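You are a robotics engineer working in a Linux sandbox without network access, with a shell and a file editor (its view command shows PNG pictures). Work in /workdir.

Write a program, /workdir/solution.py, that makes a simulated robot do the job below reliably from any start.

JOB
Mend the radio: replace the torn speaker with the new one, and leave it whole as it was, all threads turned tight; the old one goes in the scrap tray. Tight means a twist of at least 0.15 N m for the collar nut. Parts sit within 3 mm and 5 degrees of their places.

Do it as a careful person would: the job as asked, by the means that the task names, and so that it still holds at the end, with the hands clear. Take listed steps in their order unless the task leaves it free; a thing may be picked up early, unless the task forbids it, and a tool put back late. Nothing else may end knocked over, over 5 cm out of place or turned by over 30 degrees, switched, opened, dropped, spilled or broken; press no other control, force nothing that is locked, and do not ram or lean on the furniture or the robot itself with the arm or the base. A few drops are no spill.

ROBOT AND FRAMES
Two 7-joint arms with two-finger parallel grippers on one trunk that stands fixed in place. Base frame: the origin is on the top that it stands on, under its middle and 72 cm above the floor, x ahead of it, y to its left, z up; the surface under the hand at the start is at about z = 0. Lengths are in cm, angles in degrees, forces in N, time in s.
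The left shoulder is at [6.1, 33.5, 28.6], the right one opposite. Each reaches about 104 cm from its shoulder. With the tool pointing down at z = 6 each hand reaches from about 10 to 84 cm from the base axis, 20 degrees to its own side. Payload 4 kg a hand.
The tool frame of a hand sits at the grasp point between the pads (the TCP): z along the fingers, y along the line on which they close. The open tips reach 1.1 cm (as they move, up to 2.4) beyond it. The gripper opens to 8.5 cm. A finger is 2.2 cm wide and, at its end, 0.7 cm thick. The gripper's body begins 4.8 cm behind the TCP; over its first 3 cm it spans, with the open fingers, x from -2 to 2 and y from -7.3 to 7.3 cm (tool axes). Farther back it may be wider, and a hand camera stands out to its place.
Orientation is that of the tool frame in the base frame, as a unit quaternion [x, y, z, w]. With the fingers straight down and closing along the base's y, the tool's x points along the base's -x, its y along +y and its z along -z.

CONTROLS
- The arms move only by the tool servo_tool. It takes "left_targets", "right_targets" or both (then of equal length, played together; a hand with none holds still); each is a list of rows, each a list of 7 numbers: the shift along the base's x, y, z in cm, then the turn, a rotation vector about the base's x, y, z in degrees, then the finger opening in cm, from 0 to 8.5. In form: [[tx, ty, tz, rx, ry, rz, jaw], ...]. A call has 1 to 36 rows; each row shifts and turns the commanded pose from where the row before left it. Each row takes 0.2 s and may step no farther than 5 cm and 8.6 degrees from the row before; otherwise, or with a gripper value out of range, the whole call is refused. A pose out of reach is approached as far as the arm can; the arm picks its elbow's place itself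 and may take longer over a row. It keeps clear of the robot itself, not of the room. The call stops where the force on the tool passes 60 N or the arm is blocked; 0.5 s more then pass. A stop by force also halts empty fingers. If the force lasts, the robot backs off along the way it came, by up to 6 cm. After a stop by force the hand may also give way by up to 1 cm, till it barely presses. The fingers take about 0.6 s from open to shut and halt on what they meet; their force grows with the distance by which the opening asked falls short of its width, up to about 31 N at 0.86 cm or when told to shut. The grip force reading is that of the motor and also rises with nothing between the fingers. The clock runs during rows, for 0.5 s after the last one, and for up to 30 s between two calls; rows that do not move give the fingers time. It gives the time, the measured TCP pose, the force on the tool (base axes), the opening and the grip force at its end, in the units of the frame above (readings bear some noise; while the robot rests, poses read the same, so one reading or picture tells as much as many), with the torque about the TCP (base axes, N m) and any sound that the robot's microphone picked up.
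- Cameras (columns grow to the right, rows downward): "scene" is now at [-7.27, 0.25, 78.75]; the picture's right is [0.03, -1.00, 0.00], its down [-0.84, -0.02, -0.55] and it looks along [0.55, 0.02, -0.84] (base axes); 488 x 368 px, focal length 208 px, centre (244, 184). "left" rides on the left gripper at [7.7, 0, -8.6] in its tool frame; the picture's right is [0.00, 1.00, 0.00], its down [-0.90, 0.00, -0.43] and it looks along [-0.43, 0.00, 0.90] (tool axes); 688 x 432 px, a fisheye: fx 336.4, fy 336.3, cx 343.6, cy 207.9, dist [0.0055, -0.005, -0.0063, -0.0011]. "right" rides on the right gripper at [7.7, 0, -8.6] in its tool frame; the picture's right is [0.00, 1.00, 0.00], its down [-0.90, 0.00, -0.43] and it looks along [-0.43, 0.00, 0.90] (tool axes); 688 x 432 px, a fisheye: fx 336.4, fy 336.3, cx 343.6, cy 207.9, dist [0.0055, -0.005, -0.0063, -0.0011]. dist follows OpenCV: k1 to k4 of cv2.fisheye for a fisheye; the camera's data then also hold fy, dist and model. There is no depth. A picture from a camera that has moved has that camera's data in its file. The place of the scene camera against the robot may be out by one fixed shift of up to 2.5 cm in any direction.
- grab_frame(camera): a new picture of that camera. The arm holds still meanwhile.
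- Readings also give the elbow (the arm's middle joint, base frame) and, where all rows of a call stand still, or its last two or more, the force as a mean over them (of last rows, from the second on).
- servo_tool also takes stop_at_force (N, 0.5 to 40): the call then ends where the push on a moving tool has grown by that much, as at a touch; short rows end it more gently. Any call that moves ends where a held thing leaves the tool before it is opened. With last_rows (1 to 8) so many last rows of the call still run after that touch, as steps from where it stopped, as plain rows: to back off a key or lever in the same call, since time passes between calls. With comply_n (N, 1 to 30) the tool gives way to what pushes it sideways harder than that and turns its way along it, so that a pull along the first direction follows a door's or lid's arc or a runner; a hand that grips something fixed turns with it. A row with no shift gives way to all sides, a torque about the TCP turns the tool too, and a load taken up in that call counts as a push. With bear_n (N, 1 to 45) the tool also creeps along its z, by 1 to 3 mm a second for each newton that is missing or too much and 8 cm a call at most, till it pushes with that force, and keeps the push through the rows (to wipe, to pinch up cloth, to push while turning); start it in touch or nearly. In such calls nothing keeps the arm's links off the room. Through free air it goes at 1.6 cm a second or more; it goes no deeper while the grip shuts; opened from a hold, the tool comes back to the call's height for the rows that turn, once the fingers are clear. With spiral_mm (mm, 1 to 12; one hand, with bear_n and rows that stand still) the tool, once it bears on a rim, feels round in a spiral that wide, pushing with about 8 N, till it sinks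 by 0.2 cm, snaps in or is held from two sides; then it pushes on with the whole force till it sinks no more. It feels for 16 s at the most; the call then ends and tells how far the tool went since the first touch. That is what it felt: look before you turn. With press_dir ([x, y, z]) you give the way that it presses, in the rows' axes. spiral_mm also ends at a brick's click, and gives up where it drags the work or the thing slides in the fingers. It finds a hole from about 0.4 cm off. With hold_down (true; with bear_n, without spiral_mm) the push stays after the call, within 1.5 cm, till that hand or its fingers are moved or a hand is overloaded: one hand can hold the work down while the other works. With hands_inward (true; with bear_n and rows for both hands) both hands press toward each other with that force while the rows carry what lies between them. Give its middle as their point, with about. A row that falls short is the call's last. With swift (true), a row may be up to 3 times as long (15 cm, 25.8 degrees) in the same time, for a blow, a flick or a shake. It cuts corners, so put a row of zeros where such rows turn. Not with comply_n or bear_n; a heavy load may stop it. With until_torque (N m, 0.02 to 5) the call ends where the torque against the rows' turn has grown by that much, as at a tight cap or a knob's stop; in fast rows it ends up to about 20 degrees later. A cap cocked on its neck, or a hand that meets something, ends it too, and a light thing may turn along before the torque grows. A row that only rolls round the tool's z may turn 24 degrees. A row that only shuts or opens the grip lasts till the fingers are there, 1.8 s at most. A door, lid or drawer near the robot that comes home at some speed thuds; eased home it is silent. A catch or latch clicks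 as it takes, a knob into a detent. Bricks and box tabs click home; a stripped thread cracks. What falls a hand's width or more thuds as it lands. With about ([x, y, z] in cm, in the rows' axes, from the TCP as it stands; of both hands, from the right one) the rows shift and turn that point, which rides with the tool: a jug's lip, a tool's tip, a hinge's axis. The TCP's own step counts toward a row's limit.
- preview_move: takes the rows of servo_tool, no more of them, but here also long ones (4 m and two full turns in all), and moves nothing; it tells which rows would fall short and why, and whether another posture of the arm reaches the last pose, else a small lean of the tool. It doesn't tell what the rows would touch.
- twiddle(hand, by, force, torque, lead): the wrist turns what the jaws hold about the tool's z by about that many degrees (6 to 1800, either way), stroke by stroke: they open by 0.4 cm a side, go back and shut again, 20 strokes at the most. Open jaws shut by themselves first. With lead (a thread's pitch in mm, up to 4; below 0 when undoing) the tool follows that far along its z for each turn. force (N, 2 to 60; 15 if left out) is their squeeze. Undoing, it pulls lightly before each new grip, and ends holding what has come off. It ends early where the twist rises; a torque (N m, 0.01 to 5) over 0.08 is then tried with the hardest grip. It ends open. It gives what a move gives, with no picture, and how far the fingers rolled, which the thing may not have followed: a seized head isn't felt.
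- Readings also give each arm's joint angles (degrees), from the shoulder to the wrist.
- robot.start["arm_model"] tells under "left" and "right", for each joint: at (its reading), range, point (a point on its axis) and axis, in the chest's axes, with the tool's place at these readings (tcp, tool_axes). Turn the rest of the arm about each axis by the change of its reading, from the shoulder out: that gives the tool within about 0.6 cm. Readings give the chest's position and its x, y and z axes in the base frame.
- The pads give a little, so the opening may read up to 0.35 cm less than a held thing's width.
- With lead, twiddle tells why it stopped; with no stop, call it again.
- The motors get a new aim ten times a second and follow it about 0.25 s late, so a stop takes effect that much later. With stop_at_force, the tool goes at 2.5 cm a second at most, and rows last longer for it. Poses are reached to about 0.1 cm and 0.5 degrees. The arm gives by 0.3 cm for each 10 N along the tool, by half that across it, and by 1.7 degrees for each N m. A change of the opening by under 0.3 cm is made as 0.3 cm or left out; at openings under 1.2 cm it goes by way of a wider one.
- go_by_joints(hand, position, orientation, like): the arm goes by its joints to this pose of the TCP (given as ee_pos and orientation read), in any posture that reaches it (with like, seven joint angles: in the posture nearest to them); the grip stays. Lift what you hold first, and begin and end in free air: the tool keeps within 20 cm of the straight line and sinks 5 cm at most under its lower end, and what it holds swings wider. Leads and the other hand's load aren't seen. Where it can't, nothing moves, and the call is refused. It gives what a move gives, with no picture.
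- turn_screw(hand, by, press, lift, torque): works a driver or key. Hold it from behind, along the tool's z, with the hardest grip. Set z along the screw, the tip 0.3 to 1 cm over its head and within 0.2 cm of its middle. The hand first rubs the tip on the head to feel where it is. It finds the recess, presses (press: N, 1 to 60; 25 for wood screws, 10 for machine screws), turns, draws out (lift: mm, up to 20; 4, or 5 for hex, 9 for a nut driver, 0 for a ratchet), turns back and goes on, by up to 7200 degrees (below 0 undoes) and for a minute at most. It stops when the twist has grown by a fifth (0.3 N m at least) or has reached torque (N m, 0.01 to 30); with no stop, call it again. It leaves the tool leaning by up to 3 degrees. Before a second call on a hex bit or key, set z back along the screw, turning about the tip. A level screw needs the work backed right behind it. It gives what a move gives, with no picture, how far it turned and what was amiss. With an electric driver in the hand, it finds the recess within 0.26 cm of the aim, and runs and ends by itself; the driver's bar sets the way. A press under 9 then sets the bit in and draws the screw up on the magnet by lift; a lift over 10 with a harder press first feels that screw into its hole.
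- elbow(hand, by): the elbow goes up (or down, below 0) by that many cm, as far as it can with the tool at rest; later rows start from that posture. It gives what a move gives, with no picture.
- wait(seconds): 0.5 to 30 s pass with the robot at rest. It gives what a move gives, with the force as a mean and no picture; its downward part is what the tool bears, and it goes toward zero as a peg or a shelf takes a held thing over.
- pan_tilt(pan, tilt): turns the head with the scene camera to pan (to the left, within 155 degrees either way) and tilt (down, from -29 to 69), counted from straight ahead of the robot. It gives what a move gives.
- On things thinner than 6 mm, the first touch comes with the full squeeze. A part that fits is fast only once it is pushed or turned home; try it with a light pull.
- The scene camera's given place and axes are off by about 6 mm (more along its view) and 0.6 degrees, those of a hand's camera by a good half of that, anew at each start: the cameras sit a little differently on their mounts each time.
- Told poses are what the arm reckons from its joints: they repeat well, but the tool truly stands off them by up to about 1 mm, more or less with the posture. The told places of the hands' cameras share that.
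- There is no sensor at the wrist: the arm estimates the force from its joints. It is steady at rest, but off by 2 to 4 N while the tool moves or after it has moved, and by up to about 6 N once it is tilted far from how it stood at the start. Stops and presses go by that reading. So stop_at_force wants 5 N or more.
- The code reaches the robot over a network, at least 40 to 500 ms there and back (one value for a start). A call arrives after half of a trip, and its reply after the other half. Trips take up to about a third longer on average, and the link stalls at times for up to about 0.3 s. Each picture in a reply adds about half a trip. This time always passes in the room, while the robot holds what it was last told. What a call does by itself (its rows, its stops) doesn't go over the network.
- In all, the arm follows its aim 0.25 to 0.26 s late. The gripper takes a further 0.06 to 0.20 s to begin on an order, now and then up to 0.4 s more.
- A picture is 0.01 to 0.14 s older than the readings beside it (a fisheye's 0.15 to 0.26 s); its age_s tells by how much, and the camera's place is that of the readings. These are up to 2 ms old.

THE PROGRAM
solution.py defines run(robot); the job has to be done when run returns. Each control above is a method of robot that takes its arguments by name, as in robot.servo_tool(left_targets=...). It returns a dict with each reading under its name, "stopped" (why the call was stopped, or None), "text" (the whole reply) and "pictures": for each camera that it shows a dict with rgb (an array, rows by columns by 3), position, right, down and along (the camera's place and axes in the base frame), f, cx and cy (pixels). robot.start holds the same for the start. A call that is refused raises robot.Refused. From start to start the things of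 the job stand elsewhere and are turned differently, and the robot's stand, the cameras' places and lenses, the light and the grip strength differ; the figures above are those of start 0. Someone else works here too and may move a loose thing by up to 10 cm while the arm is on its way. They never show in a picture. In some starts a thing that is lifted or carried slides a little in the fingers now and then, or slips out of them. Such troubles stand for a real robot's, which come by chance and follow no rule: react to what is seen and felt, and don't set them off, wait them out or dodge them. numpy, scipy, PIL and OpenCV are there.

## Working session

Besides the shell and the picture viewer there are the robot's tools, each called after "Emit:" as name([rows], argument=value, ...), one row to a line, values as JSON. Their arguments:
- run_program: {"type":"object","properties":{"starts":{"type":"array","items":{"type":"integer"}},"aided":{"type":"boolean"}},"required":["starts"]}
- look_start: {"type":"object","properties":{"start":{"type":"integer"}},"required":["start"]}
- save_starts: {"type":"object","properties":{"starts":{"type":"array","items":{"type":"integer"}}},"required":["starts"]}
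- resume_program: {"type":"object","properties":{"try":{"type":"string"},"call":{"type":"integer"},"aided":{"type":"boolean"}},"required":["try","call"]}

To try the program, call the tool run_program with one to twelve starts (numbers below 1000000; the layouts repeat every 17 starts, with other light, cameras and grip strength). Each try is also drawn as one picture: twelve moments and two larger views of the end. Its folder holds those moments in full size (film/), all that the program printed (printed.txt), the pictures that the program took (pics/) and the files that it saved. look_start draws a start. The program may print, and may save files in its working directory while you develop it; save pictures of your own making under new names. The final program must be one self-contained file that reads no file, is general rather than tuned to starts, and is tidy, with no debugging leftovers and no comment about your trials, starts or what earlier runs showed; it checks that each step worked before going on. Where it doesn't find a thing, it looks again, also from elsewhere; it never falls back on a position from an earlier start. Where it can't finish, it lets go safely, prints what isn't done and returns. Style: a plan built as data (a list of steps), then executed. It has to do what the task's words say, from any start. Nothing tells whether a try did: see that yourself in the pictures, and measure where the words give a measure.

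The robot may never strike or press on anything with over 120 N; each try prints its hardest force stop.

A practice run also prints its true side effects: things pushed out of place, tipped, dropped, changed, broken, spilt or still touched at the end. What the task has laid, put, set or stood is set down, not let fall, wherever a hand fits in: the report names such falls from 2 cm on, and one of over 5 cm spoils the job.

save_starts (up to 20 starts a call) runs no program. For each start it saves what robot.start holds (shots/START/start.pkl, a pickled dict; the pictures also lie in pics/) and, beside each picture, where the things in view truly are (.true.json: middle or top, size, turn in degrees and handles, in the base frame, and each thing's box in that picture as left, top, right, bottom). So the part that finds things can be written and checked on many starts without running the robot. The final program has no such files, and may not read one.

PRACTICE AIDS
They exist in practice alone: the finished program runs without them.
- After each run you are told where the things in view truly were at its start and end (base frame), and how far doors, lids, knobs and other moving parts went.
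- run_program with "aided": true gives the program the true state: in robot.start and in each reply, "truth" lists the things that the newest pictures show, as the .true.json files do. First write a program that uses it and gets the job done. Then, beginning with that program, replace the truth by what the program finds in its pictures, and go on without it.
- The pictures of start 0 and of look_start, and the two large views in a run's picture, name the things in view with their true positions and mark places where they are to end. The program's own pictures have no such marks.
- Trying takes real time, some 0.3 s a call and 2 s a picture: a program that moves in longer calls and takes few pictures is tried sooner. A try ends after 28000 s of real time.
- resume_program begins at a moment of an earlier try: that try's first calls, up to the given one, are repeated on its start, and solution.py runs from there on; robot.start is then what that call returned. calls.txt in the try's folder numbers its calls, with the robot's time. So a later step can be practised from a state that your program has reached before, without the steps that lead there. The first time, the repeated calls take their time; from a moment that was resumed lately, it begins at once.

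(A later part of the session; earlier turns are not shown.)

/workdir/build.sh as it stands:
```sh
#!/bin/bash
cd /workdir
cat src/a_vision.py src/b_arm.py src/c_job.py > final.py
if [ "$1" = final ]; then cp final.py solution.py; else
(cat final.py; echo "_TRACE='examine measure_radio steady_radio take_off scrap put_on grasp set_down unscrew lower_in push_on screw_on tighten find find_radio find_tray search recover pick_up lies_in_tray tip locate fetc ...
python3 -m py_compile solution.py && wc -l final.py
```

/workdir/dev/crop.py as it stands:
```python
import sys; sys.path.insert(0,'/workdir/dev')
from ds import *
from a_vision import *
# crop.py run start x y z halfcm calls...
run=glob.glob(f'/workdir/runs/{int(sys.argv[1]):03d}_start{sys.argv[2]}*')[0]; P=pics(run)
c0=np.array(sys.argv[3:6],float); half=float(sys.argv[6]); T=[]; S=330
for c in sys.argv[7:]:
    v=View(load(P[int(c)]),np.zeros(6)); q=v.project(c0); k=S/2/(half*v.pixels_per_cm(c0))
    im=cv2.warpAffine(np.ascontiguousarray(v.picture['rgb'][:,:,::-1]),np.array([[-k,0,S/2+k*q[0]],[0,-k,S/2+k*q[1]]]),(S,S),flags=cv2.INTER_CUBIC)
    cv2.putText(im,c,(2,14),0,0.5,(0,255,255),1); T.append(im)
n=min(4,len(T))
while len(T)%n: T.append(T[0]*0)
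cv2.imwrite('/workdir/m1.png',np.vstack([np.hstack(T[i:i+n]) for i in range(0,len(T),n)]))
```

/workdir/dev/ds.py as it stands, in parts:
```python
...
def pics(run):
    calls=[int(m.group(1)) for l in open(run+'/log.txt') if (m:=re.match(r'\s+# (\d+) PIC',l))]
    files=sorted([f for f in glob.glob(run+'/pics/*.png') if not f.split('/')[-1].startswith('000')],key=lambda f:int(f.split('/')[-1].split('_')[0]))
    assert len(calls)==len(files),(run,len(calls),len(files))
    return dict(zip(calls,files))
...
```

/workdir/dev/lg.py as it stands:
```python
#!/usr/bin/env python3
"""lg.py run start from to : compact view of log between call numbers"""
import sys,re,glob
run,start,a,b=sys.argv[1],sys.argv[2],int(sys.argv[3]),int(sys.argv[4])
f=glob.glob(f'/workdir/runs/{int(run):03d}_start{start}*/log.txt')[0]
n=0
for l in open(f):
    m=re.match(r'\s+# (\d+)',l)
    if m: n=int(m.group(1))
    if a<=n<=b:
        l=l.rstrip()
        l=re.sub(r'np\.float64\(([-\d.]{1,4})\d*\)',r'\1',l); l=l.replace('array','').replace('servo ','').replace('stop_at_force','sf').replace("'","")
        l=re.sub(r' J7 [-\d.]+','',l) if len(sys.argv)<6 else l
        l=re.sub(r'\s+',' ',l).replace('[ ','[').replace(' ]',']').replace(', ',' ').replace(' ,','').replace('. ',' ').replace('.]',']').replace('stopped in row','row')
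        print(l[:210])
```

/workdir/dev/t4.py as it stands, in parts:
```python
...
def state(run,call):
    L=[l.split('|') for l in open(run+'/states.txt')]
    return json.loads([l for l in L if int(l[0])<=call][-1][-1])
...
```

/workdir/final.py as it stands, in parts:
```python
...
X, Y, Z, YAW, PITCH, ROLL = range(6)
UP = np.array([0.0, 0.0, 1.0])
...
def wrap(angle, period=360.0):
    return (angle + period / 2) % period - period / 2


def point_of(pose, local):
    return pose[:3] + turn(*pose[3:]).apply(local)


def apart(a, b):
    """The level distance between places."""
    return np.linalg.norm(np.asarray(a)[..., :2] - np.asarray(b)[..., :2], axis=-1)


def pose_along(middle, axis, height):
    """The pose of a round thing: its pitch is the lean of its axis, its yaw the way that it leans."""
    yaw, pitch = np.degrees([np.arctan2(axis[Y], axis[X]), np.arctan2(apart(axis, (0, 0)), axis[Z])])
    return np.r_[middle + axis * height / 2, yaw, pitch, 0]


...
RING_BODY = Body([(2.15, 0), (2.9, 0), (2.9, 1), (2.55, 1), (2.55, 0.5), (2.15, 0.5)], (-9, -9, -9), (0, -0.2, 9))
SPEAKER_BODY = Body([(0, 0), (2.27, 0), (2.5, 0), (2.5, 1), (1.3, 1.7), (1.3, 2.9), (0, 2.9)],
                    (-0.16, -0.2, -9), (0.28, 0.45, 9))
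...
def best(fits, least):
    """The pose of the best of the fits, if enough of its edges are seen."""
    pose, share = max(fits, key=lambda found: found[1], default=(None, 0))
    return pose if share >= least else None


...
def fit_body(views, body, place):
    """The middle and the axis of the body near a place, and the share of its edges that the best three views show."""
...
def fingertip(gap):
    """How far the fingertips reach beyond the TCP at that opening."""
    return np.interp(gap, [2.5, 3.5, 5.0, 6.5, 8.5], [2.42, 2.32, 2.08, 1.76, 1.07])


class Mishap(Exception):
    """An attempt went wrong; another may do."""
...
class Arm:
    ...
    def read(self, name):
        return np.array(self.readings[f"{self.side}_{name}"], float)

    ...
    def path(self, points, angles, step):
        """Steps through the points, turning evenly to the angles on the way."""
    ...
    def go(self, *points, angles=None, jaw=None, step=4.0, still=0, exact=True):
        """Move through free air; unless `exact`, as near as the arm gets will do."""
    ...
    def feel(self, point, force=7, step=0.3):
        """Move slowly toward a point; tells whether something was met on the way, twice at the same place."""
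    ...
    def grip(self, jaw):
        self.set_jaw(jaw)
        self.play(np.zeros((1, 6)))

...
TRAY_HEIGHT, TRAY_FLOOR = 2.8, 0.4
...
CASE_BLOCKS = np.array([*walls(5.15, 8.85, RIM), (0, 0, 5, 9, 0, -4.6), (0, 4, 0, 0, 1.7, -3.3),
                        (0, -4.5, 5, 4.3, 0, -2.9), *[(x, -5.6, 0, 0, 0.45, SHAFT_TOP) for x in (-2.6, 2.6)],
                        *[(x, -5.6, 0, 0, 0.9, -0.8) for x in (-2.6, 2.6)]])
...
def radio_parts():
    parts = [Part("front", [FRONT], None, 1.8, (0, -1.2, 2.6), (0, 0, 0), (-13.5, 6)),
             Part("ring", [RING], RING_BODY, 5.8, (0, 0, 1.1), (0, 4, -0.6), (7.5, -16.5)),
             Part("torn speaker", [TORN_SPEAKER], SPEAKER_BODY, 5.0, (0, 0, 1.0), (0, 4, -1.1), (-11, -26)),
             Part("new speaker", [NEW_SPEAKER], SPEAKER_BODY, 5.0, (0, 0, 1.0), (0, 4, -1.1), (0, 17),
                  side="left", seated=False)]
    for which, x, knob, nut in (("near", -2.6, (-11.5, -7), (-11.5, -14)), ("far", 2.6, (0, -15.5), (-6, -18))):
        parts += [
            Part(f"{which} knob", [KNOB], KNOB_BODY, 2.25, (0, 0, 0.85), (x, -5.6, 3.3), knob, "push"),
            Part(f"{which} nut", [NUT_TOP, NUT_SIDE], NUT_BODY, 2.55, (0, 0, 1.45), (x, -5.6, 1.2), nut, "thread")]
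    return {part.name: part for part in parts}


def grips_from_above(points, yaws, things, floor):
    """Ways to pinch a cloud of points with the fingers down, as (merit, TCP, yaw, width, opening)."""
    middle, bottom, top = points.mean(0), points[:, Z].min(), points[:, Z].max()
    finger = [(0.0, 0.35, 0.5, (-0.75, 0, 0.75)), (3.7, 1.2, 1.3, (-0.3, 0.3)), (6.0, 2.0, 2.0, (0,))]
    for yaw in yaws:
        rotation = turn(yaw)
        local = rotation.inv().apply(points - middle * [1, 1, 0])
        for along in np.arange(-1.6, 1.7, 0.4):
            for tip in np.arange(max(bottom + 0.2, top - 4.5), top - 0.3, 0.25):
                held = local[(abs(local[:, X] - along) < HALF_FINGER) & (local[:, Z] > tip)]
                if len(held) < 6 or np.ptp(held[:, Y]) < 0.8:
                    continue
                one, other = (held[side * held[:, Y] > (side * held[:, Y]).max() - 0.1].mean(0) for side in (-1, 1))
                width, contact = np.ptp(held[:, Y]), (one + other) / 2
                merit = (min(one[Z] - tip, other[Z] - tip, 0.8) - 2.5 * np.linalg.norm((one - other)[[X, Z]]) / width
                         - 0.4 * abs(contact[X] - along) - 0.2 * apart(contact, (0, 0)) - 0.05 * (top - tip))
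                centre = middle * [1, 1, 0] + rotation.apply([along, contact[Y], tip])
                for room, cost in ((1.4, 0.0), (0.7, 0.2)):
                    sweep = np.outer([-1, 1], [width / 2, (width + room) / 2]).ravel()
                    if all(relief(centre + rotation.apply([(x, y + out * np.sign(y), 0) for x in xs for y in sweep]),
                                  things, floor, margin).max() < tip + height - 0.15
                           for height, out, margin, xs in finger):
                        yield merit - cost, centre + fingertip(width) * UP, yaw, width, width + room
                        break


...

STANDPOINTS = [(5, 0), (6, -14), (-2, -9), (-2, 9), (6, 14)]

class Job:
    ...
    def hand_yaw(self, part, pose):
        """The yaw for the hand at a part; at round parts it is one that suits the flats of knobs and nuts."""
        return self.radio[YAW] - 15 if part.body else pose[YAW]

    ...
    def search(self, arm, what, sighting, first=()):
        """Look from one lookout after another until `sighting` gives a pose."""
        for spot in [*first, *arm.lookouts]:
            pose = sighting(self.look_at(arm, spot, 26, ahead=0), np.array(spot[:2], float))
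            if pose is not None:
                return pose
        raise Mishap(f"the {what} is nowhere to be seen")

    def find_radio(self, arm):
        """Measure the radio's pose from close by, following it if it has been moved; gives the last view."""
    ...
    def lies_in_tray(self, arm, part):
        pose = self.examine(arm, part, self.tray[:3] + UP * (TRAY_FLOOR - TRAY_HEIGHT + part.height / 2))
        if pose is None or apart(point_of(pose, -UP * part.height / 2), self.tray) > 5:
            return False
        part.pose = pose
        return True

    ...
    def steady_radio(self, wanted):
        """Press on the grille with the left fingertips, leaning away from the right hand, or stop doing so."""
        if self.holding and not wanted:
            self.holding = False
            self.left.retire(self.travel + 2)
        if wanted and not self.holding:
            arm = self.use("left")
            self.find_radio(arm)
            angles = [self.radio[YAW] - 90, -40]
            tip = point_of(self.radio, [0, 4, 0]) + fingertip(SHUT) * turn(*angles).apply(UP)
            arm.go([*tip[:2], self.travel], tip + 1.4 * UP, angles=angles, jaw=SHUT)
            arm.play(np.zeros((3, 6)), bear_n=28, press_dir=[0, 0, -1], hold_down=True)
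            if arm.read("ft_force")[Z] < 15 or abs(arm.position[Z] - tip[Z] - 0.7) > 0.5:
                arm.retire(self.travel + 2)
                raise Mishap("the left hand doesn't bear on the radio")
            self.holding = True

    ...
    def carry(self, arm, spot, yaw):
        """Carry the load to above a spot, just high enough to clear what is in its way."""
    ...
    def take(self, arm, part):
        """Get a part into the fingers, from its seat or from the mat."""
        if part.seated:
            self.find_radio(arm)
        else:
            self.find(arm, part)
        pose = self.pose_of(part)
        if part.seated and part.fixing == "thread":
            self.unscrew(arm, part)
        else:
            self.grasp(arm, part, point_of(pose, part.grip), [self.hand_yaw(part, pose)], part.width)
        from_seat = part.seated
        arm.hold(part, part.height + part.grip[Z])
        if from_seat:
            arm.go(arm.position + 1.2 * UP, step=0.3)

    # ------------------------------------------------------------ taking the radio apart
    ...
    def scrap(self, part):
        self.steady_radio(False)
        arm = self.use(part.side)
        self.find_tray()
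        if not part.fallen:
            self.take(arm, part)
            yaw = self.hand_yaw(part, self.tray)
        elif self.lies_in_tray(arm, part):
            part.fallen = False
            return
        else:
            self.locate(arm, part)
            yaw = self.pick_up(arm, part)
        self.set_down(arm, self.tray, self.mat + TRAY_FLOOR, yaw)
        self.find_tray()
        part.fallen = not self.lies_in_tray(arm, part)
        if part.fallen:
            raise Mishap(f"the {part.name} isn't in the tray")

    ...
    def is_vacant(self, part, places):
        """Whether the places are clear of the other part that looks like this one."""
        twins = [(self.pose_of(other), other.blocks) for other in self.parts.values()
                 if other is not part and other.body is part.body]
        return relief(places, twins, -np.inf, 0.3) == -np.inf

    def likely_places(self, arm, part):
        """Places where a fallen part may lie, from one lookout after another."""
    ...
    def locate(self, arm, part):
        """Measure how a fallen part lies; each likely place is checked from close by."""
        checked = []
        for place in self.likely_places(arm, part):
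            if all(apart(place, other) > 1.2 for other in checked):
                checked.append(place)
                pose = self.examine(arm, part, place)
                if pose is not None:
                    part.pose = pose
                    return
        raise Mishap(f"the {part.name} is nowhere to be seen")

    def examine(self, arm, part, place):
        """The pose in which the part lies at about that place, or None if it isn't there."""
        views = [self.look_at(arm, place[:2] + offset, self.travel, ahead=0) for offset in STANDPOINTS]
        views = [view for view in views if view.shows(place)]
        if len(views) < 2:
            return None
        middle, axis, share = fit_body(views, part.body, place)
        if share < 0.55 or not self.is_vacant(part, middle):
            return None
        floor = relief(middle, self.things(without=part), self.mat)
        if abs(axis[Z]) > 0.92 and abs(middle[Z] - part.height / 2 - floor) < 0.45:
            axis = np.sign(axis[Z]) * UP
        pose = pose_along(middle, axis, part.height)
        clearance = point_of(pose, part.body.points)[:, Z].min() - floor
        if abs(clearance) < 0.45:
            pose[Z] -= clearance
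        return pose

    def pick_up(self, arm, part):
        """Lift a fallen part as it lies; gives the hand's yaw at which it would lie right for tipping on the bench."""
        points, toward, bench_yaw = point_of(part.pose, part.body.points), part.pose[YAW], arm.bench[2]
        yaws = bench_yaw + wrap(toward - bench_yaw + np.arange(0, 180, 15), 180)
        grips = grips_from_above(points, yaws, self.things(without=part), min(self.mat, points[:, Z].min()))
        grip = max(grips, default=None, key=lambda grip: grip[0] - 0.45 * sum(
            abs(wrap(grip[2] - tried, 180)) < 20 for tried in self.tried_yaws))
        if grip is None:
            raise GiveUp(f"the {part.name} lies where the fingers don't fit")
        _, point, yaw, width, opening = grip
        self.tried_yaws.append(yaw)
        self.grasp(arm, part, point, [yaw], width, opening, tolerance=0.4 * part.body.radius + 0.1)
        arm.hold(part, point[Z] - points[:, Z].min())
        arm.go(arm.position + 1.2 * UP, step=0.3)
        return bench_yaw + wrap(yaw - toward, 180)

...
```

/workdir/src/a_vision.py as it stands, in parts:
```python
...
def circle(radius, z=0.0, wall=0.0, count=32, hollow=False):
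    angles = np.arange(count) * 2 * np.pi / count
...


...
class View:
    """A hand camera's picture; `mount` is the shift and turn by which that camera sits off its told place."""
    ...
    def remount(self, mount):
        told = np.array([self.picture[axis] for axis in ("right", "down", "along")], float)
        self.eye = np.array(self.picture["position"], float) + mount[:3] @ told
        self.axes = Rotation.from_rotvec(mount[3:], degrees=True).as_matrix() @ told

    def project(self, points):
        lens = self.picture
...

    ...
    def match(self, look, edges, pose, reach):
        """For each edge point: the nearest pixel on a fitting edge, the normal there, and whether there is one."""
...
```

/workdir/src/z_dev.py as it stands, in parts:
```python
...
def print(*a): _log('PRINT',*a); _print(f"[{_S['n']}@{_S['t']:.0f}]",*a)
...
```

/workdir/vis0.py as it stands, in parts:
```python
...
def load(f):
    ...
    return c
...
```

```bash
cd /workdir && python3 dev/lg.py 28 52 419 600 | grep -E 'PRINT|gap (0|[0-9.]+ [1-9][0-9])|STOP|fit_body' | cut -c1-150; python3 dev/crop.py 28 52 44 12 4.5 6.5 411 413 415 417 419 576 580 584; cp m1.png m2.png; python3 dev/crop.py 28 50 44 12 4.5 6.5 1417 1419 1421 1423 1425 1567 1571 1575
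```

```text
 = fit_body (([45.12 11.56 4.98]) ([-0.57 -0.01 0.82]) 0.80)
 # 427 876 r 1 [0 0 0 0] -> [46.11 11.47 9.14] [1.4 -0.5 0.1] F [-4.6 -5.9 18.6] Tz 0.0 gap 0.88 22.2
PRINT put on ring: the fingers missed the ring
 = fit_body (([45.01 11.61 4.93]) ([-0.55 -0.02 0.84]) 0.77)
 # 447 911 r 1 [0 0 0 0] -> [43.64 13.11 6.58] [-27.1 -0.4 0.4] F [-3.6 7.8 24.0] Tz -0.07 gap 2.88 28.4
PRINT put on ring: the fingers missed the ring
 = fit_body (([45.07 10.89 4.9]) ([-0.52 -0.01 0.85]) 0.77)
 # 469 949 r 1 [0 0 0 0] -> [46.89 11.01 9.08] [0.5 -0.1 0.5] F [-1.4 -2.5 10.0] Tz -0.15 gap 0.0 20.2
PRINT put on ring: the fingers missed the ring
 = fit_body (([45.09 10.97 4.93]) ([-0.54 0.03 0.84]) 0.78)
 # 489 984 r 5 [0.05 -0.02 -2.4 0] {sf: 9} -> [46.66 9.6 10.78] [-122.8 0.4 -0] F [-0.3 -1.9 0.2] Tz -0.05 gap 2.36 0.0 STOP row 3 (right hand): the f
 # 490 985 r 5 [-0.05 -0.1 -2.22 0] {sf: 9} -> [46.64 9.57 10.78] [-122.8 0.7 -0.1] F [-0.3 -1.4 1.2] Tz -0.06 gap 2.36 0.0 STOP row 3 (right hand): t
PRINT put on ring: the fingers ran into something at the ring
 = fit_body (([44.99 10.92 4.86]) ([-0.53 -0.02 0.85]) 0.78)
 # 509 1018 r 1 [0 0 0 0] -> [46.89 11.0 9.07] [1.3 -0.6 0.5] F [0.1 -1.4 10.2] Tz -0.09 gap 0.0 19.6
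PRINT put on ring: the fingers missed the ring
 = fit_body (([44.98 11  4.95]) ([-0.53 -0.01 0.85]) 0.77)
 # 530 1052 r 1 [0 0 0 0] -> [46.79 12.32 9.02] [-74.2 -0.1 0.4] F [-1.3 3.2 5.8] Tz -0.06 gap 0.0 20.3
PRINT put on ring: the fingers missed the ring
 = fit_body (([44.87 10.67 4.95]) ([-0.54 -0.01 0.84]) 0.76)
 # 548 1087 r 5 [-0.03 -0.04 -2.39 0] {sf: 9} -> [43.49 9.75 7.28] [-149.4 0.1 0.1] F [-1.0 -0.6 1.3] Tz -0.07 gap 7.04 0.2 STOP row 4 (right hand): t
 # 549 1089 r 4 [0 0.04 -1.93 0] {sf: 9} -> [43.45 9.86 7.31] [-149.4 0.2 0.2] F [-2.9 -0.5 3.1] Tz -0.11 gap 7.04 0.3 STOP row 3 (right hand): the fo
PRINT put on ring: the fingers ran into something at the ring
 = fit_body (([44.92 10.72 4.9]) ([-0.52 0.03 0.85]) 0.77)
 # 567 1124 r 5 [0.03 -0.03 -2.45 0] {sf: 9} -> [43.46 9.97 7.19] [-153 -0.1 0.2] F [-0.9 0.4 -0.1] Tz -0.3 gap 7.12 0.1 STOP row 4 (right hand): the 
 # 570 1129 r 1 [0 0 0 0] -> [43.58 9.87 5.44] [-153.2 -0.1 0.1] F [-1.5 0.4 0.1] Tz -0.14 gap 6.92 29.3
PRINT put on ring: the fingers missed the ring
 = fit_body (([44.96 10.73 4.88]) ([-0.55 0.02 0.84]) 0.77)
 # 592 1172 r 1 [0 0 0 0] -> [45.42 10.5 6.05] [-2.1 0.1 -0.6] F [-0.4 -2.4 2.4] Tz -0.07 gap 6.04 29.7
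 # 593 1174 r 5 [0 0 1.2 0] -> [45.25 10.76 7.12] [-2.2 -0.3 -0.2] F [-0.6 -0.4 -4.6] Tz -0.22 gap 6.04 29.6
 # 594 1176 r 6 [0 0 5.8 0] -> [45.32 10.7 12.93] [-2.1 -0.4 -0.6] F [-1.3 -0.1 -6.5] Tz -0.28 gap 6.08 30.8
 # 595 1181 r 20 [-14.32 -19.7 -6.31 -67.94] -> [31.02 -8.9 6.87] [-69.9 0.9 1.7] F [-0.8 1.8 2.9] Tz -0.02 gap 6.0 30.1
 # 596 1183 r 15 [-0.02 -0.1 -4.25 0] {sf: 7} -> [31.0 -8.96 6.47] [-70.4 1.1 1.9] F [-2.2 -0.2 2.7] Tz -0.11 gap 6.0 29.7 STOP row 4 (right hand): th
 # 597 1184 r 13 [0 -0.04 -3.85 0] {sf: 7} -> [30.99 -8.91 6.48] [-70.5 1 2] F [-1.6 -0.2 1.0] Tz -0.09 gap 6.0 29.5 STOP row 3 (right hand): the forc
```

View /workdir/m2.png

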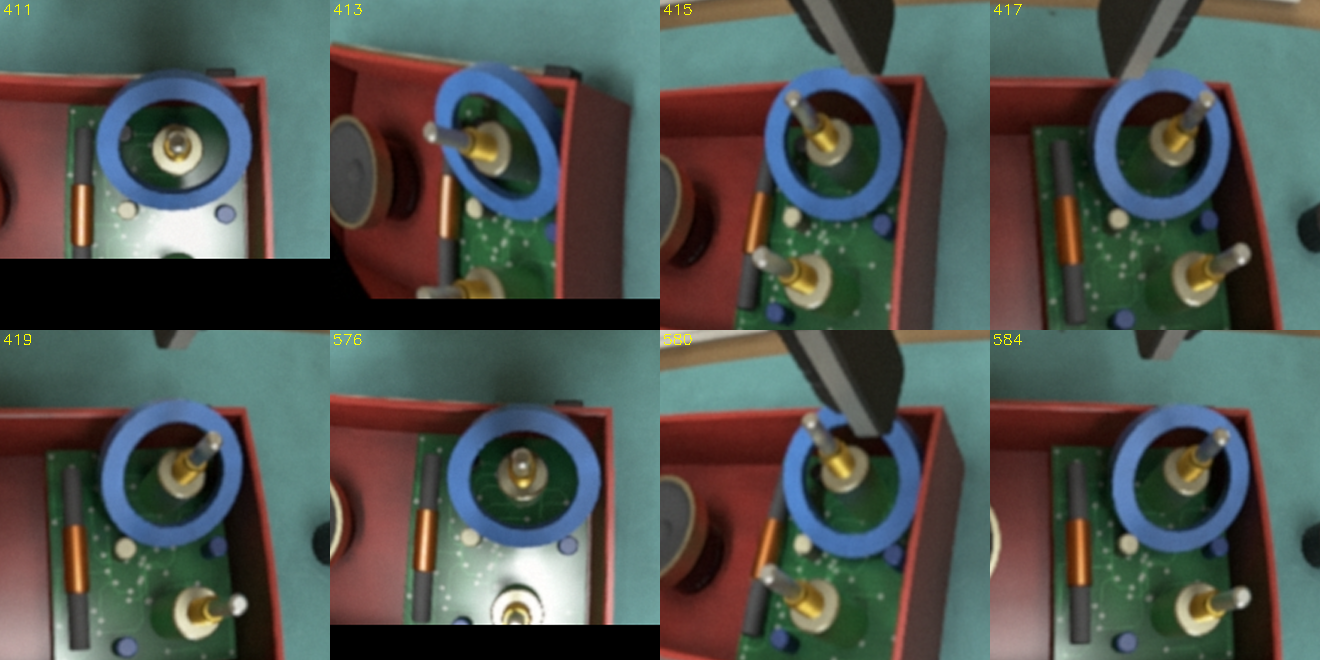

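View /workdir/m1.png

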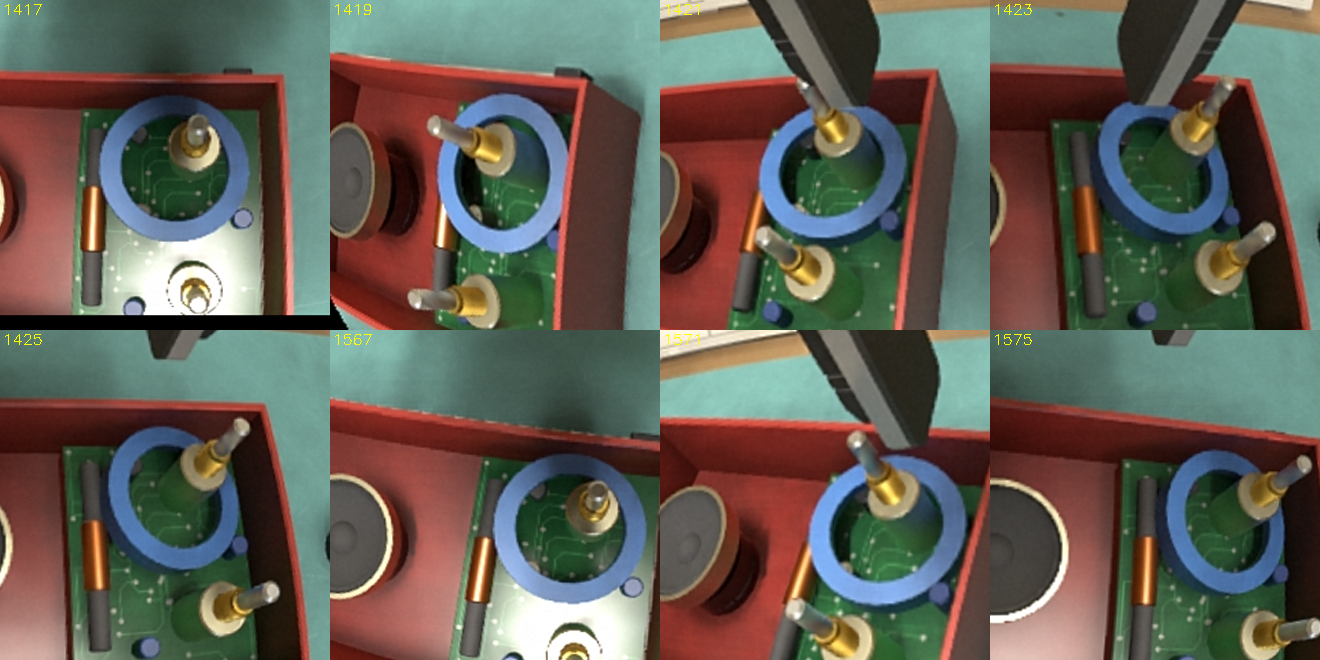

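```bash
cd /workdir && cat > dev/t12.py <<'E'
import sys; sys.path.insert(0,'/workdir/dev')
from ds import *
from a_vision import *
run='runs/028_start52'; P=pics(run)
L=open(run+'/log.txt').read().split('\n')
# a picture taken with a part in hand and one with open fingers
out=[]
for i,l in enumerate(L):
    if l.startswith('> offset_in_hand new'): c=int(re.match(r'\s+# (\d+)',L[i+1]).group(1)); out.append((c,4.96,2.08,0))
out=out[:1]+[(411,8.5,1.07,1)]
T=[]
for c,gap,tip,side in out:
    pic=load(P[c]); m=np.array(state(run,c)['mounts'][side]) if False else None
    from t4 import state
    v=View(pic,np.array(state(run,c)['mounts'][side]))
    r,d,a=(np.array(pic[k]) for k in('right','down','along'))
    ty=r; tx=-0.90*d-0.43*a; tz=-0.43*d+0.90*a; tcp=np.array(pic['position'])-7.7*tx+8.6*tz
    k=4; x0,y0=350,215
    im=cv2.resize(np.ascontiguousarray(pic['rgb'][y0:432,x0:x0+230,::-1]),None,fx=k/1.4,fy=k/1.4,interpolation=cv2.INTER_CUBIC)
    im=cv2.convertScaleAbs(im,alpha=1.8,beta=10)
    for h in (0,0.5,1,1.5,2,3,4,5):
        for o in (0,0.7,1.4,2.1,2.8):
            q=(v.project(tcp+tx*1.1+ty*(gap/2+o)+tz*(tip-h))-[x0,y0]+0.5)*k/1.4
            cv2.circle(im,tuple(int(x) for x in q),2,(0,0,255) if h%1==0 else (0,255,255),-1)
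        cv2.putText(im,str(h),tuple(int(x)+4 for x in q),0,0.4,(0,255,0),1)
    T.append(im)
cv2.imwrite('m1.png',np.hstack(T))
E
python3 dev/t12.py
```

```text
(no output)
```

View /workdir/m1.png

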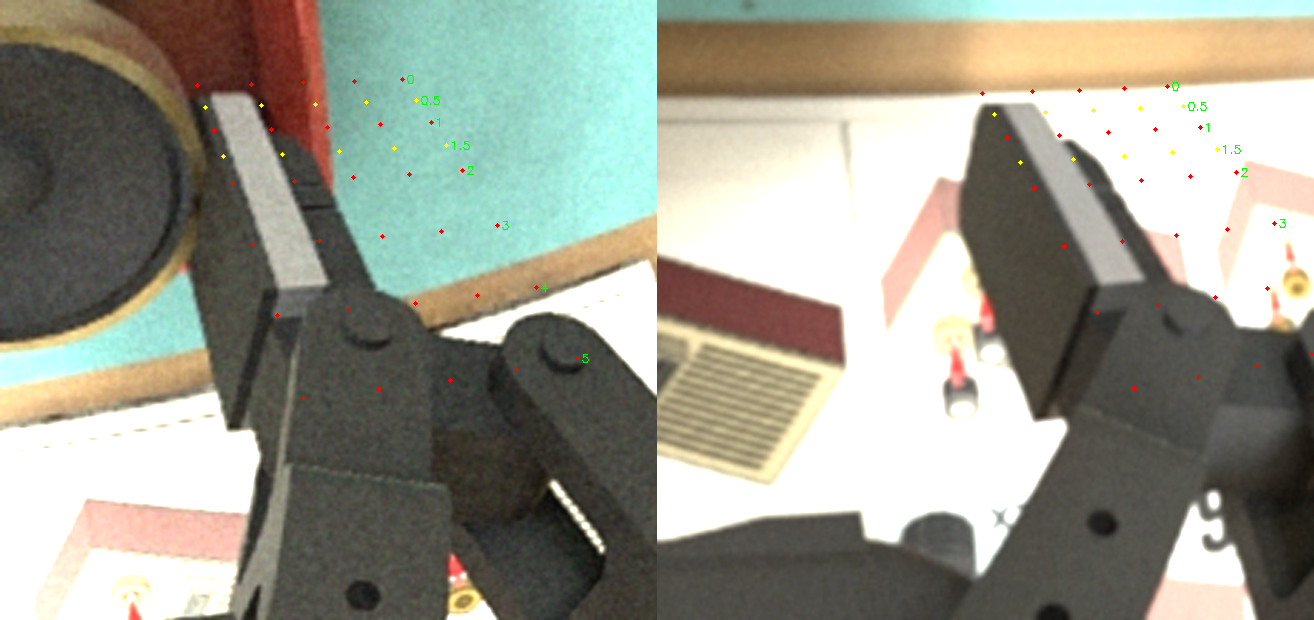

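```bash
cd /workdir && cat > dev/t13.py <<'E'
import glob,re,numpy as np
A=[];B=[]
for f in sorted(glob.glob('runs/02[4-8]*/log.txt')):
    L=[l for l in open(f) if re.match(r'\s+# \d+ \d+ [lr] servo',l)]
    F=lambda l: float(re.search(r'F \[([^\]]*)\]',l).group(1).split(',')[2])
    for i,l in enumerate(L):
        m=re.search(r'servo 5 \[0\. +0\. +1\.2 0\. *\]',l) or re.search(r'servo 4 \[0\. +0\. +1\.2 0\. *\]',l)
        if m and float(re.search(r'gap ([\d.]+)',l).group(1))>0.5:
            nxt=L[i+1]; up=re.search(r'servo \d+ \[0\. +0\. +([\d.]+)',nxt)
            A.append((F(l),F(nxt) if up else np.nan,F(L[i-2]),f[5:16],l.split()[1]))
a=np.array([x[:3] for x in A]); print(len(a),np.nanmean(a,0),np.nanstd(a,0))
for x in sorted(A)[:14]: print(x)
print()
for x in sorted([x for x in A if x[1]==x[1]],key=lambda x:x[1])[:8]: print(x)
E
python3 dev/t13.py
```

```text
282 [-0.68297872 -0.70964286  0.48829787] [1.41019376 1.36023103 2.02499574]
(-4.6, -6.5, 1.5, '028_start52', '593')
(-4.6, -2.7, -2.7, '027_start42', '120')
(-4.5, -4.9, 0.8, '025_start25', '736')
(-4.2, -5.8, -0.2, '024_start21', '604')
(-3.9, -2.8, -2.9, '028_start53', '423')
(-3.7, -3.8, -1.9, '027_start37', '199')
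(-3.5, -3.5, -1.4, '028_start53', '151')
(-3.5, -1.8, -1.4, '027_start37', '236')
(-3.3, -2.5, -1.3, '027_start31', '202')
(-3.3, -1.8, -0.1, '024_start20', '511')
(-3.2, -3.6, 0.3, '026_start29', '411')
(-3.1, -2.8, -1.3, '026_start28', '341')
(-3.1, -2.5, -1.4, '027_start42', '64')
(-3.0, -3.2, -1.1, '027_start42', '197')

(-4.6, -6.5, 1.5, '028_start52', '593')
(-4.2, -5.8, -0.2, '024_start21', '604')
(-4.5, -4.9, 0.8, '025_start25', '736')
(-3.7, -3.8, -1.9, '027_start37', '199')
(-3.2, -3.6, 0.3, '026_start29', '411')
(-2.1, -3.6, 0.0, '027_start42', '215')
(-2.1, -3.6, -0.1, '027_start44', '204')
(-3.5, -3.5, -1.4, '028_start53', '151')
```

```bash
cd /workdir && python3 dev/lg.py 24 21 600 609 | cut -c1-160; echo; python3 dev/lg.py 25 25 732 741 | cut -c1-160; grep -B14 '# 604 ' runs/024_start21/log.txt | grep '^>' ; grep -B14 '# 736 ' runs/025_start25/log.txt | grep '^>'
```

```text
 # 600 1001 r 2 [0.03 -0.03 -0.45 -0.05] -> [40.07 10.61 9.32] [4.2 0.1 0.3] F [-1.4 -2.8 0.4] Tz -0.03 gap 6.43 0.1
 # 601 1003 r 5 [0.03 -0.01 -2.44 0] {sf: 9} -> [40.17 10.6 6.81] [4.2 -0 0.2] F [0.2 -2.5 0.4] Tz 0.01 gap 6.43 0.0
 # 602 1004 r 1 [-0.07 -0 0.07 -0.05] -> [40.08 10.6 6.9] [4.1 0.1 -0.2] F [1.0 -1.2 -0.2] Tz -0.05 gap 6.43 0.0
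 # 603 1006 r 1 [0 0 0 0] -> [40.17 10.51 7.03] [4.1 -0.3 -0.4] F [0.9 -3.4 1.5] Tz -0.4 gap 4.45 26.9
 # 604 1007 r 5 [0 0 1.2 0] -> [40.12 10.55 8.01] [4.2 -0.1 -0.5] F [0.2 -0.8 -4.2] Tz -0.15 gap 4.4 26.0
> set_down
 # 605 1009 r 6 [0 0 5.47 0] -> [40.1 10.61 13.58] [4.4 0.1 -0.1] F [-0.1 -2.0 -5.8] Tz -0.1 gap 4.4 25.5
 # 606 1013 r 18 [-9.1 -19.61 -6.4 -74.36] -> [31.02 -8.87 7.35] [-69.6 0.2 0.1] F [-0.5 1.8 3.0] Tz 0.07 gap 4.4 25.5
 # 607 1015 r 14 [-0.02 -0.13 -4.17 0] {sf: 7} -> [30.97 -8.97 7.48] [-70 0 0] F [-0.9 -3.2 0.8] Tz 0.0 gap 4.4 25.1 STOP row 3 (right hand): the force on the t
 # 608 1017 r 1 [0 0 0 0] -> [30.94 -8.98 7.49] [-70 0.3 -0] F [0.0 -1.6 0.0] Tz -0.04 gap 6.43 0.0
 # 609 1018 r 4 [0 0 6.19 0] -> [31.0 -8.9 13.62] [-70 -0.2 -0] F [-0.5 -1.7 -0.4] Tz -0.12 gap 6.43 0.1
> search torn speaker

 # 732 1193 r 2 [-0.03 0.03 -0.48 0.08] -> [44.49 11.17 8.12] [-3.3 0 0] F [-0.7 -0.2 2.7] Tz 0.16 gap 7.25 0.0
 # 733 1195 r 5 [-0.04 0 -2.4 0] {sf: 9} -> [44.47 11.21 5.72] [-3.3 0 0] F [-0.6 -0.7 1.4] Tz 0.15 gap 7.25 0.0
 # 734 1196 r 1 [-0.02 -0.04 0 0.08] -> [44.45 11.22 5.72] [-2.7 0 0.1] F [-0.4 -0.6 0.8] Tz 0.17 gap 7.25 0.0
 # 735 1201 r 1 [0 0 0 0] -> [44.47 11.11 5.8] [-2.6 -0.1 -0.2] F [-1.3 -2.5 4.7] Tz 0.09 gap 6.05 30.4
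 # 736 1203 r 5 [0 0 1.2 0] -> [44.38 11.13 6.72] [-2.9 -0.1 -0.1] F [-0.9 0.3 -4.5] Tz -0.19 gap 6.05 30.1
> set_down
 # 737 1205 r 6 [0 0 5.99 0] -> [44.42 11.16 12.72] [-2.7 -0.2 -0.2] F [-0.3 -0.5 -4.9] Tz -0.08 gap 6.09 30.2
 # 738 1209 r 20 [-13.42 -20.16 -6.31 -67.25] -> [30.96 -8.91 6.68] [-69.6 0.7 1.4] F [-0.6 0.2 3.1] Tz 0.28 gap 6.01 29.7
 # 739 1211 r 15 [0.04 -0.09 -4.27 0] {sf: 7} -> [31.07 -9.04 6.29] [-70.5 0.3 1.5] F [-1.3 -1.3 2.3] Tz 0.13 gap 5.96 29.8 STOP row 4 (right hand): the force o
 # 740 1212 r 1 [0 0 0 0] -> [30.97 -8.93 6.3] [-70 0.1 0.3] F [-0.5 -0.9 0.6] Tz 0.07 gap 7.25 0.1
 # 741 1213 r 4 [0 0 7.35 0] -> [30.91 -8.93 13.66] [-70 0.1 0.3] F [-0.9 -0.7 -0.5] Tz -0.06 gap 7.25 0.1
> locate ring
> fetch torn speaker
> grasp torn speaker
> pick_up ring
> grasp ring
```

```bash
cd /workdir && python3 - <<'E'
p='src/c_job.py'; s=open(p).read()
def rep(a,b):
    global s
    assert s.count(a)==1,(s.count(a),a)
    s=s.replace(a,b)
rep('(0, -4.5, 5, 4.3, 0, -2.9)','(0, -4.5, 5, 4.3, 0, -2.2)')
rep('''    finger = [(0.0, 0.35, 0.5, (-0.75, 0, 0.75)), (3.7, 1.2, 1.3, (-0.3, 0.3)), (6.0, 2.0, 2.0, (0,))]
''','')
rep('for height, out, margin, xs in finger):','for height, out, margin, xs in FINGER):')
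rep('''def grips_from_above(''','''# A finger's pad, bracket, joint and link: height over the tip, place behind the pad's face, radius, places across.
FINGER = [(0.0, 0.35, 0.5, (-0.75, 0, 0.75)), (0.6, 0.95, 0.5, (-0.35, 0.35)), (3.7, 1.0, 1.0, (-0.3, 0.3)),
          (4.5, 2.2, 1.3, (-0.3, 0.3))]


def grips_from_above(''')
rep('''(0, 4, -0.6), (7.5, -16.5)),''','''(0, 4, -0.6), (-2, 15.5), side="left"),''')
rep('''        """The yaw for the hand at a part; at round parts it is one that suits the flats of knobs and nuts."""
        return self.radio[YAW] - 15 if part.body else pose[YAW]''','''        """The yaw for the hand at a part: it suits the flats of knobs and nuts, and the room round the ring."""
        return self.radio[YAW] - (45 if part.body is RING_BODY else 15) if part.body else pose[YAW]''')
rep('''        if not part.fallen:
            self.take(arm, part)
            yaw = self.hand_yaw(part, self.tray)
''','''        if not part.fallen:
            self.take(arm, part)
            yaw = self.hand_yaw(part, self.tray)
            self.carry(arm, point_of(self.radio, BESIDE_CASE), yaw)
''')
rep('''STANDPOINTS = [(5, 0),''','''BESIDE_CASE = (9, 1, 0)  # the way to the tray leads past here, not over the circuit board
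STANDPOINTS = [(5, 0),''')
rep('''        pose = self.examine(arm, part, self.tray[:3] + UP * (TRAY_FLOOR - TRAY_HEIGHT + part.height / 2))
''','''        pose = best([self.examine(arm, part, self.tray[:3] + UP * (TRAY_FLOOR - TRAY_HEIGHT + part.height / 2))], 0.55)
''')
rep('''        checked = []
        for place in self.likely_places(arm, part):
            if all(apart(place, other) > 1.2 for other in checked):
                checked.append(place)
                pose = self.examine(arm, part, place)
                if pose is not None:
                    part.pose = pose
                    return
        raise Mishap(f"the {part.name} is nowhere to be seen")
''','''        checked, fits = [], []
        for place in self.likely_places(arm, part):
            if all(apart(place, other) > 1.2 for other in checked):
                checked.append(place)
                fits.append(self.examine(arm, part, place))
                if best(fits, 0.55) is not None:
                    break
        pose = best(fits, 0.45)
        if pose is None:
            raise Mishap(f"the {part.name} is nowhere to be seen")
        part.pose = pose
''')
rep('''        """The pose in which the part lies at about that place, or None if it isn't there."""''','''        """The pose in which the part would lie at about that place, and the share of its edges seen there."""''')
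rep('''        if len(views) < 2:
            return None
        middle, axis, share = fit_body(views, part.body, place)
        if share < 0.55 or not self.is_vacant(part, middle):
            return None
''','''        if len(views) < 2:
            return None, 0.0
        middle, axis, share = fit_body(views, part.body, place)
''')
rep('''            pose[Z] -= clearance
        return pose
''','''            pose[Z] -= clearance
        return pose, share * self.is_vacant(part, middle)
''')
rep('''        points, toward, bench_yaw = point_of(part.pose, part.body.points), part.pose[YAW], arm.bench[2]
''','''        self.find_radio(arm)
        unloaded = min(arm.read("ft_force")[Z], 0)
        points, toward, bench_yaw = point_of(part.pose, part.body.points), part.pose[YAW], arm.bench[2]
''')
rep('''        arm.go(arm.position + 1.2 * UP, step=0.3)
        return bench_yaw''','''        arm.go(arm.position + 2.7 * UP, step=0.3)
        if arm.read("ft_force")[Z] < unloaded - 4.2:
            arm.feel(point)
            arm.grip(opening)
            raise Mishap(f"the {part.name} takes the radio with it")
        return bench_yaw''')
open(p,'w').write(s)
E
./build.sh; cat > dev/t14.py <<'E'
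import sys; sys.path.insert(0,'/workdir'); 
from final import *
np.set_printoptions(precision=2,suppress=True,linewidth=200)
import time
radio=np.array([42,17,6.18,-0.5,0,0.])
def test(name,body,mid,axis,things,bench=-100,radio=radio):
    axis=np.array(axis,float); axis/=np.linalg.norm(axis)
    pose=pose_along(np.array(mid,float),axis,body.height); pts=point_of(pose,body.points)
    yaws=bench+wrap(pose[YAW]-bench+np.arange(0,180,15),180); t=time.time()
    G=sorted(grips_from_above(pts,yaws,[(radio,CASE_BLOCKS)]+things,1.18),key=lambda g:-g[0])
    print(name,len(G),'%.1fs'%(time.time()-t)); seen=[]
    for g in G:
        if round(g[2]) in seen: continue
        seen.append(round(g[2])); print('   %.2f'%g[0],g[1],'yaw %.0f w %.2f open %.2f tip %.2f'%(g[2],g[3],g[4],g[1][2]-fingertip(g[3])))
        if len(seen)>3: break
spk=(np.r_[point_of(radio,[0,4,-1.1]),0,0,0],np.array([(0,0,0,0,2.5,0)]))
test('corner',SPEAKER_BODY,(44.2,23.3,4.05),(.94,-.34,.05),[])
test('ring52',RING_BODY,(45.1,11.56,4.98),(-.57,0,.82),[spk])
test('ring50',RING_BODY,(44.1,11.7,3.9),(0.1,.1,1),[spk])
test('seat',SPEAKER_BODY,(42,21,3.63),(0,0,1),[])
test('ring on spk',RING_BODY,(42.5,22,5.9),(0,.15,1),[spk])
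test('side floor',SPEAKER_BODY,(39.3,19.5,3.3),(-.5,-.6,.53),[])
E
python3 dev/t14.py; python3 dev/ev.py 28 51 420 560 | cut -c1-300
```

```text
1239 final.py
corner 230 0.3s
   0.04 [44.98 23.02  8.54] yaw -110 w 1.01 open 2.41 tip 6.12
   -0.07 [44.82 23.07  8.54] yaw -20 w 2.50 open 3.90 tip 6.12
   -0.38 [43.2  22.72  7.79] yaw -185 w 2.27 open 3.67 tip 5.37
   -0.39 [44.86 23.1   8.52] yaw -35 w 2.67 open 4.07 tip 6.12
ring52 131 0.3s
   -0.19 [45.86 11.56  8.19] yaw -180 w 5.02 open 6.42 tip 6.11
   -0.64 [46.64 11.25  8.26] yaw -15 w 4.61 open 6.01 tip 6.11
   -0.64 [46.64 11.87  8.26] yaw -165 w 4.61 open 6.01 tip 6.11
   -0.76 [46.67 13.23  8.78] yaw -75 w 0.94 open 2.34 tip 6.36
ring50 3 0.1s
   -1.21 [42.49 12.11  6.34] yaw -30 w 4.61 open 5.31 tip 4.20
   -1.37 [42.94 11.67  6.44] yaw -45 w 4.01 open 5.41 tip 4.20
seat 927 0.3s
   0.73 [42.   21.    5.71] yaw -105 w 5.00 open 6.40 tip 3.63
   0.73 [42.   21.    5.71] yaw -75 w 5.00 open 6.40 tip 3.63
   0.73 [42.   21.    5.71] yaw -180 w 5.00 open 6.40 tip 3.63
   0.73 [42.   21.    5.71] yaw -165 w 5.00 open 6.40 tip 3.63
ring on spk 372 0.2s
   0.56 [42.5  22.41  7.33] yaw -90 w 5.80 open 7.20 tip 5.43
   0.34 [42.51 22.01  7.33] yaw -105 w 5.83 open 7.23 tip 5.43
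   0.34 [42.49 22.01  7.33] yaw -75 w 5.83 open 7.23 tip 5.43
   0.28 [42.5  22.01  7.32] yaw -120 w 5.86 open 7.26 tip 5.43
side floor 304 0.3s
   -0.00 [40.63 20.03  6.49] yaw -145 w 3.58 open 4.98 tip 4.18
   -0.10 [39.93 20.25  7.85] yaw -130 w 2.50 open 3.90 tip 5.43
   -0.24 [39.52 19.76  7.6 ] yaw -40 w 1.40 open 2.80 tip 5.18
   -0.24 [38.61 20.09  5.61] yaw -85 w 4.40 open 5.80 tip 3.43
[50.9 -15.2 2.5 67 s0.40] ex423[39.7 10.5 6.6 57 s0.39] ex433[45.9 18.0 4.0 156 s0.70] PICK_UP443
449 !! scrap torn speaker: the fingers missed the torn speaker
450 scrap T(46.0 18.0 3.9 156) ex453[50.6 -11.0 3.0 68 s0.38] ex465[45.9 18.0 4.0 156 s0.69] PICK_UP475
483 !! scrap torn speaker: the fingers missed the torn speaker
484 scrap T(45.9 18.0 4.0 155) ex487[50.7 -15.1 3.1 67 s0.40] ex499[45.9 18.0 3.9 156 s0.68] PICK_UP509
515 !! scrap torn speaker: the fingers missed the torn speaker
516 scrap T(46.0 18.2 4.0 155) ex519[50.9 -11.1 2.1 66 s0.37] ex531[45.9 18.1 4.0 156 s0.69] PICK_UP541 T(47.0 -14.2 3.1 180) ex557
```

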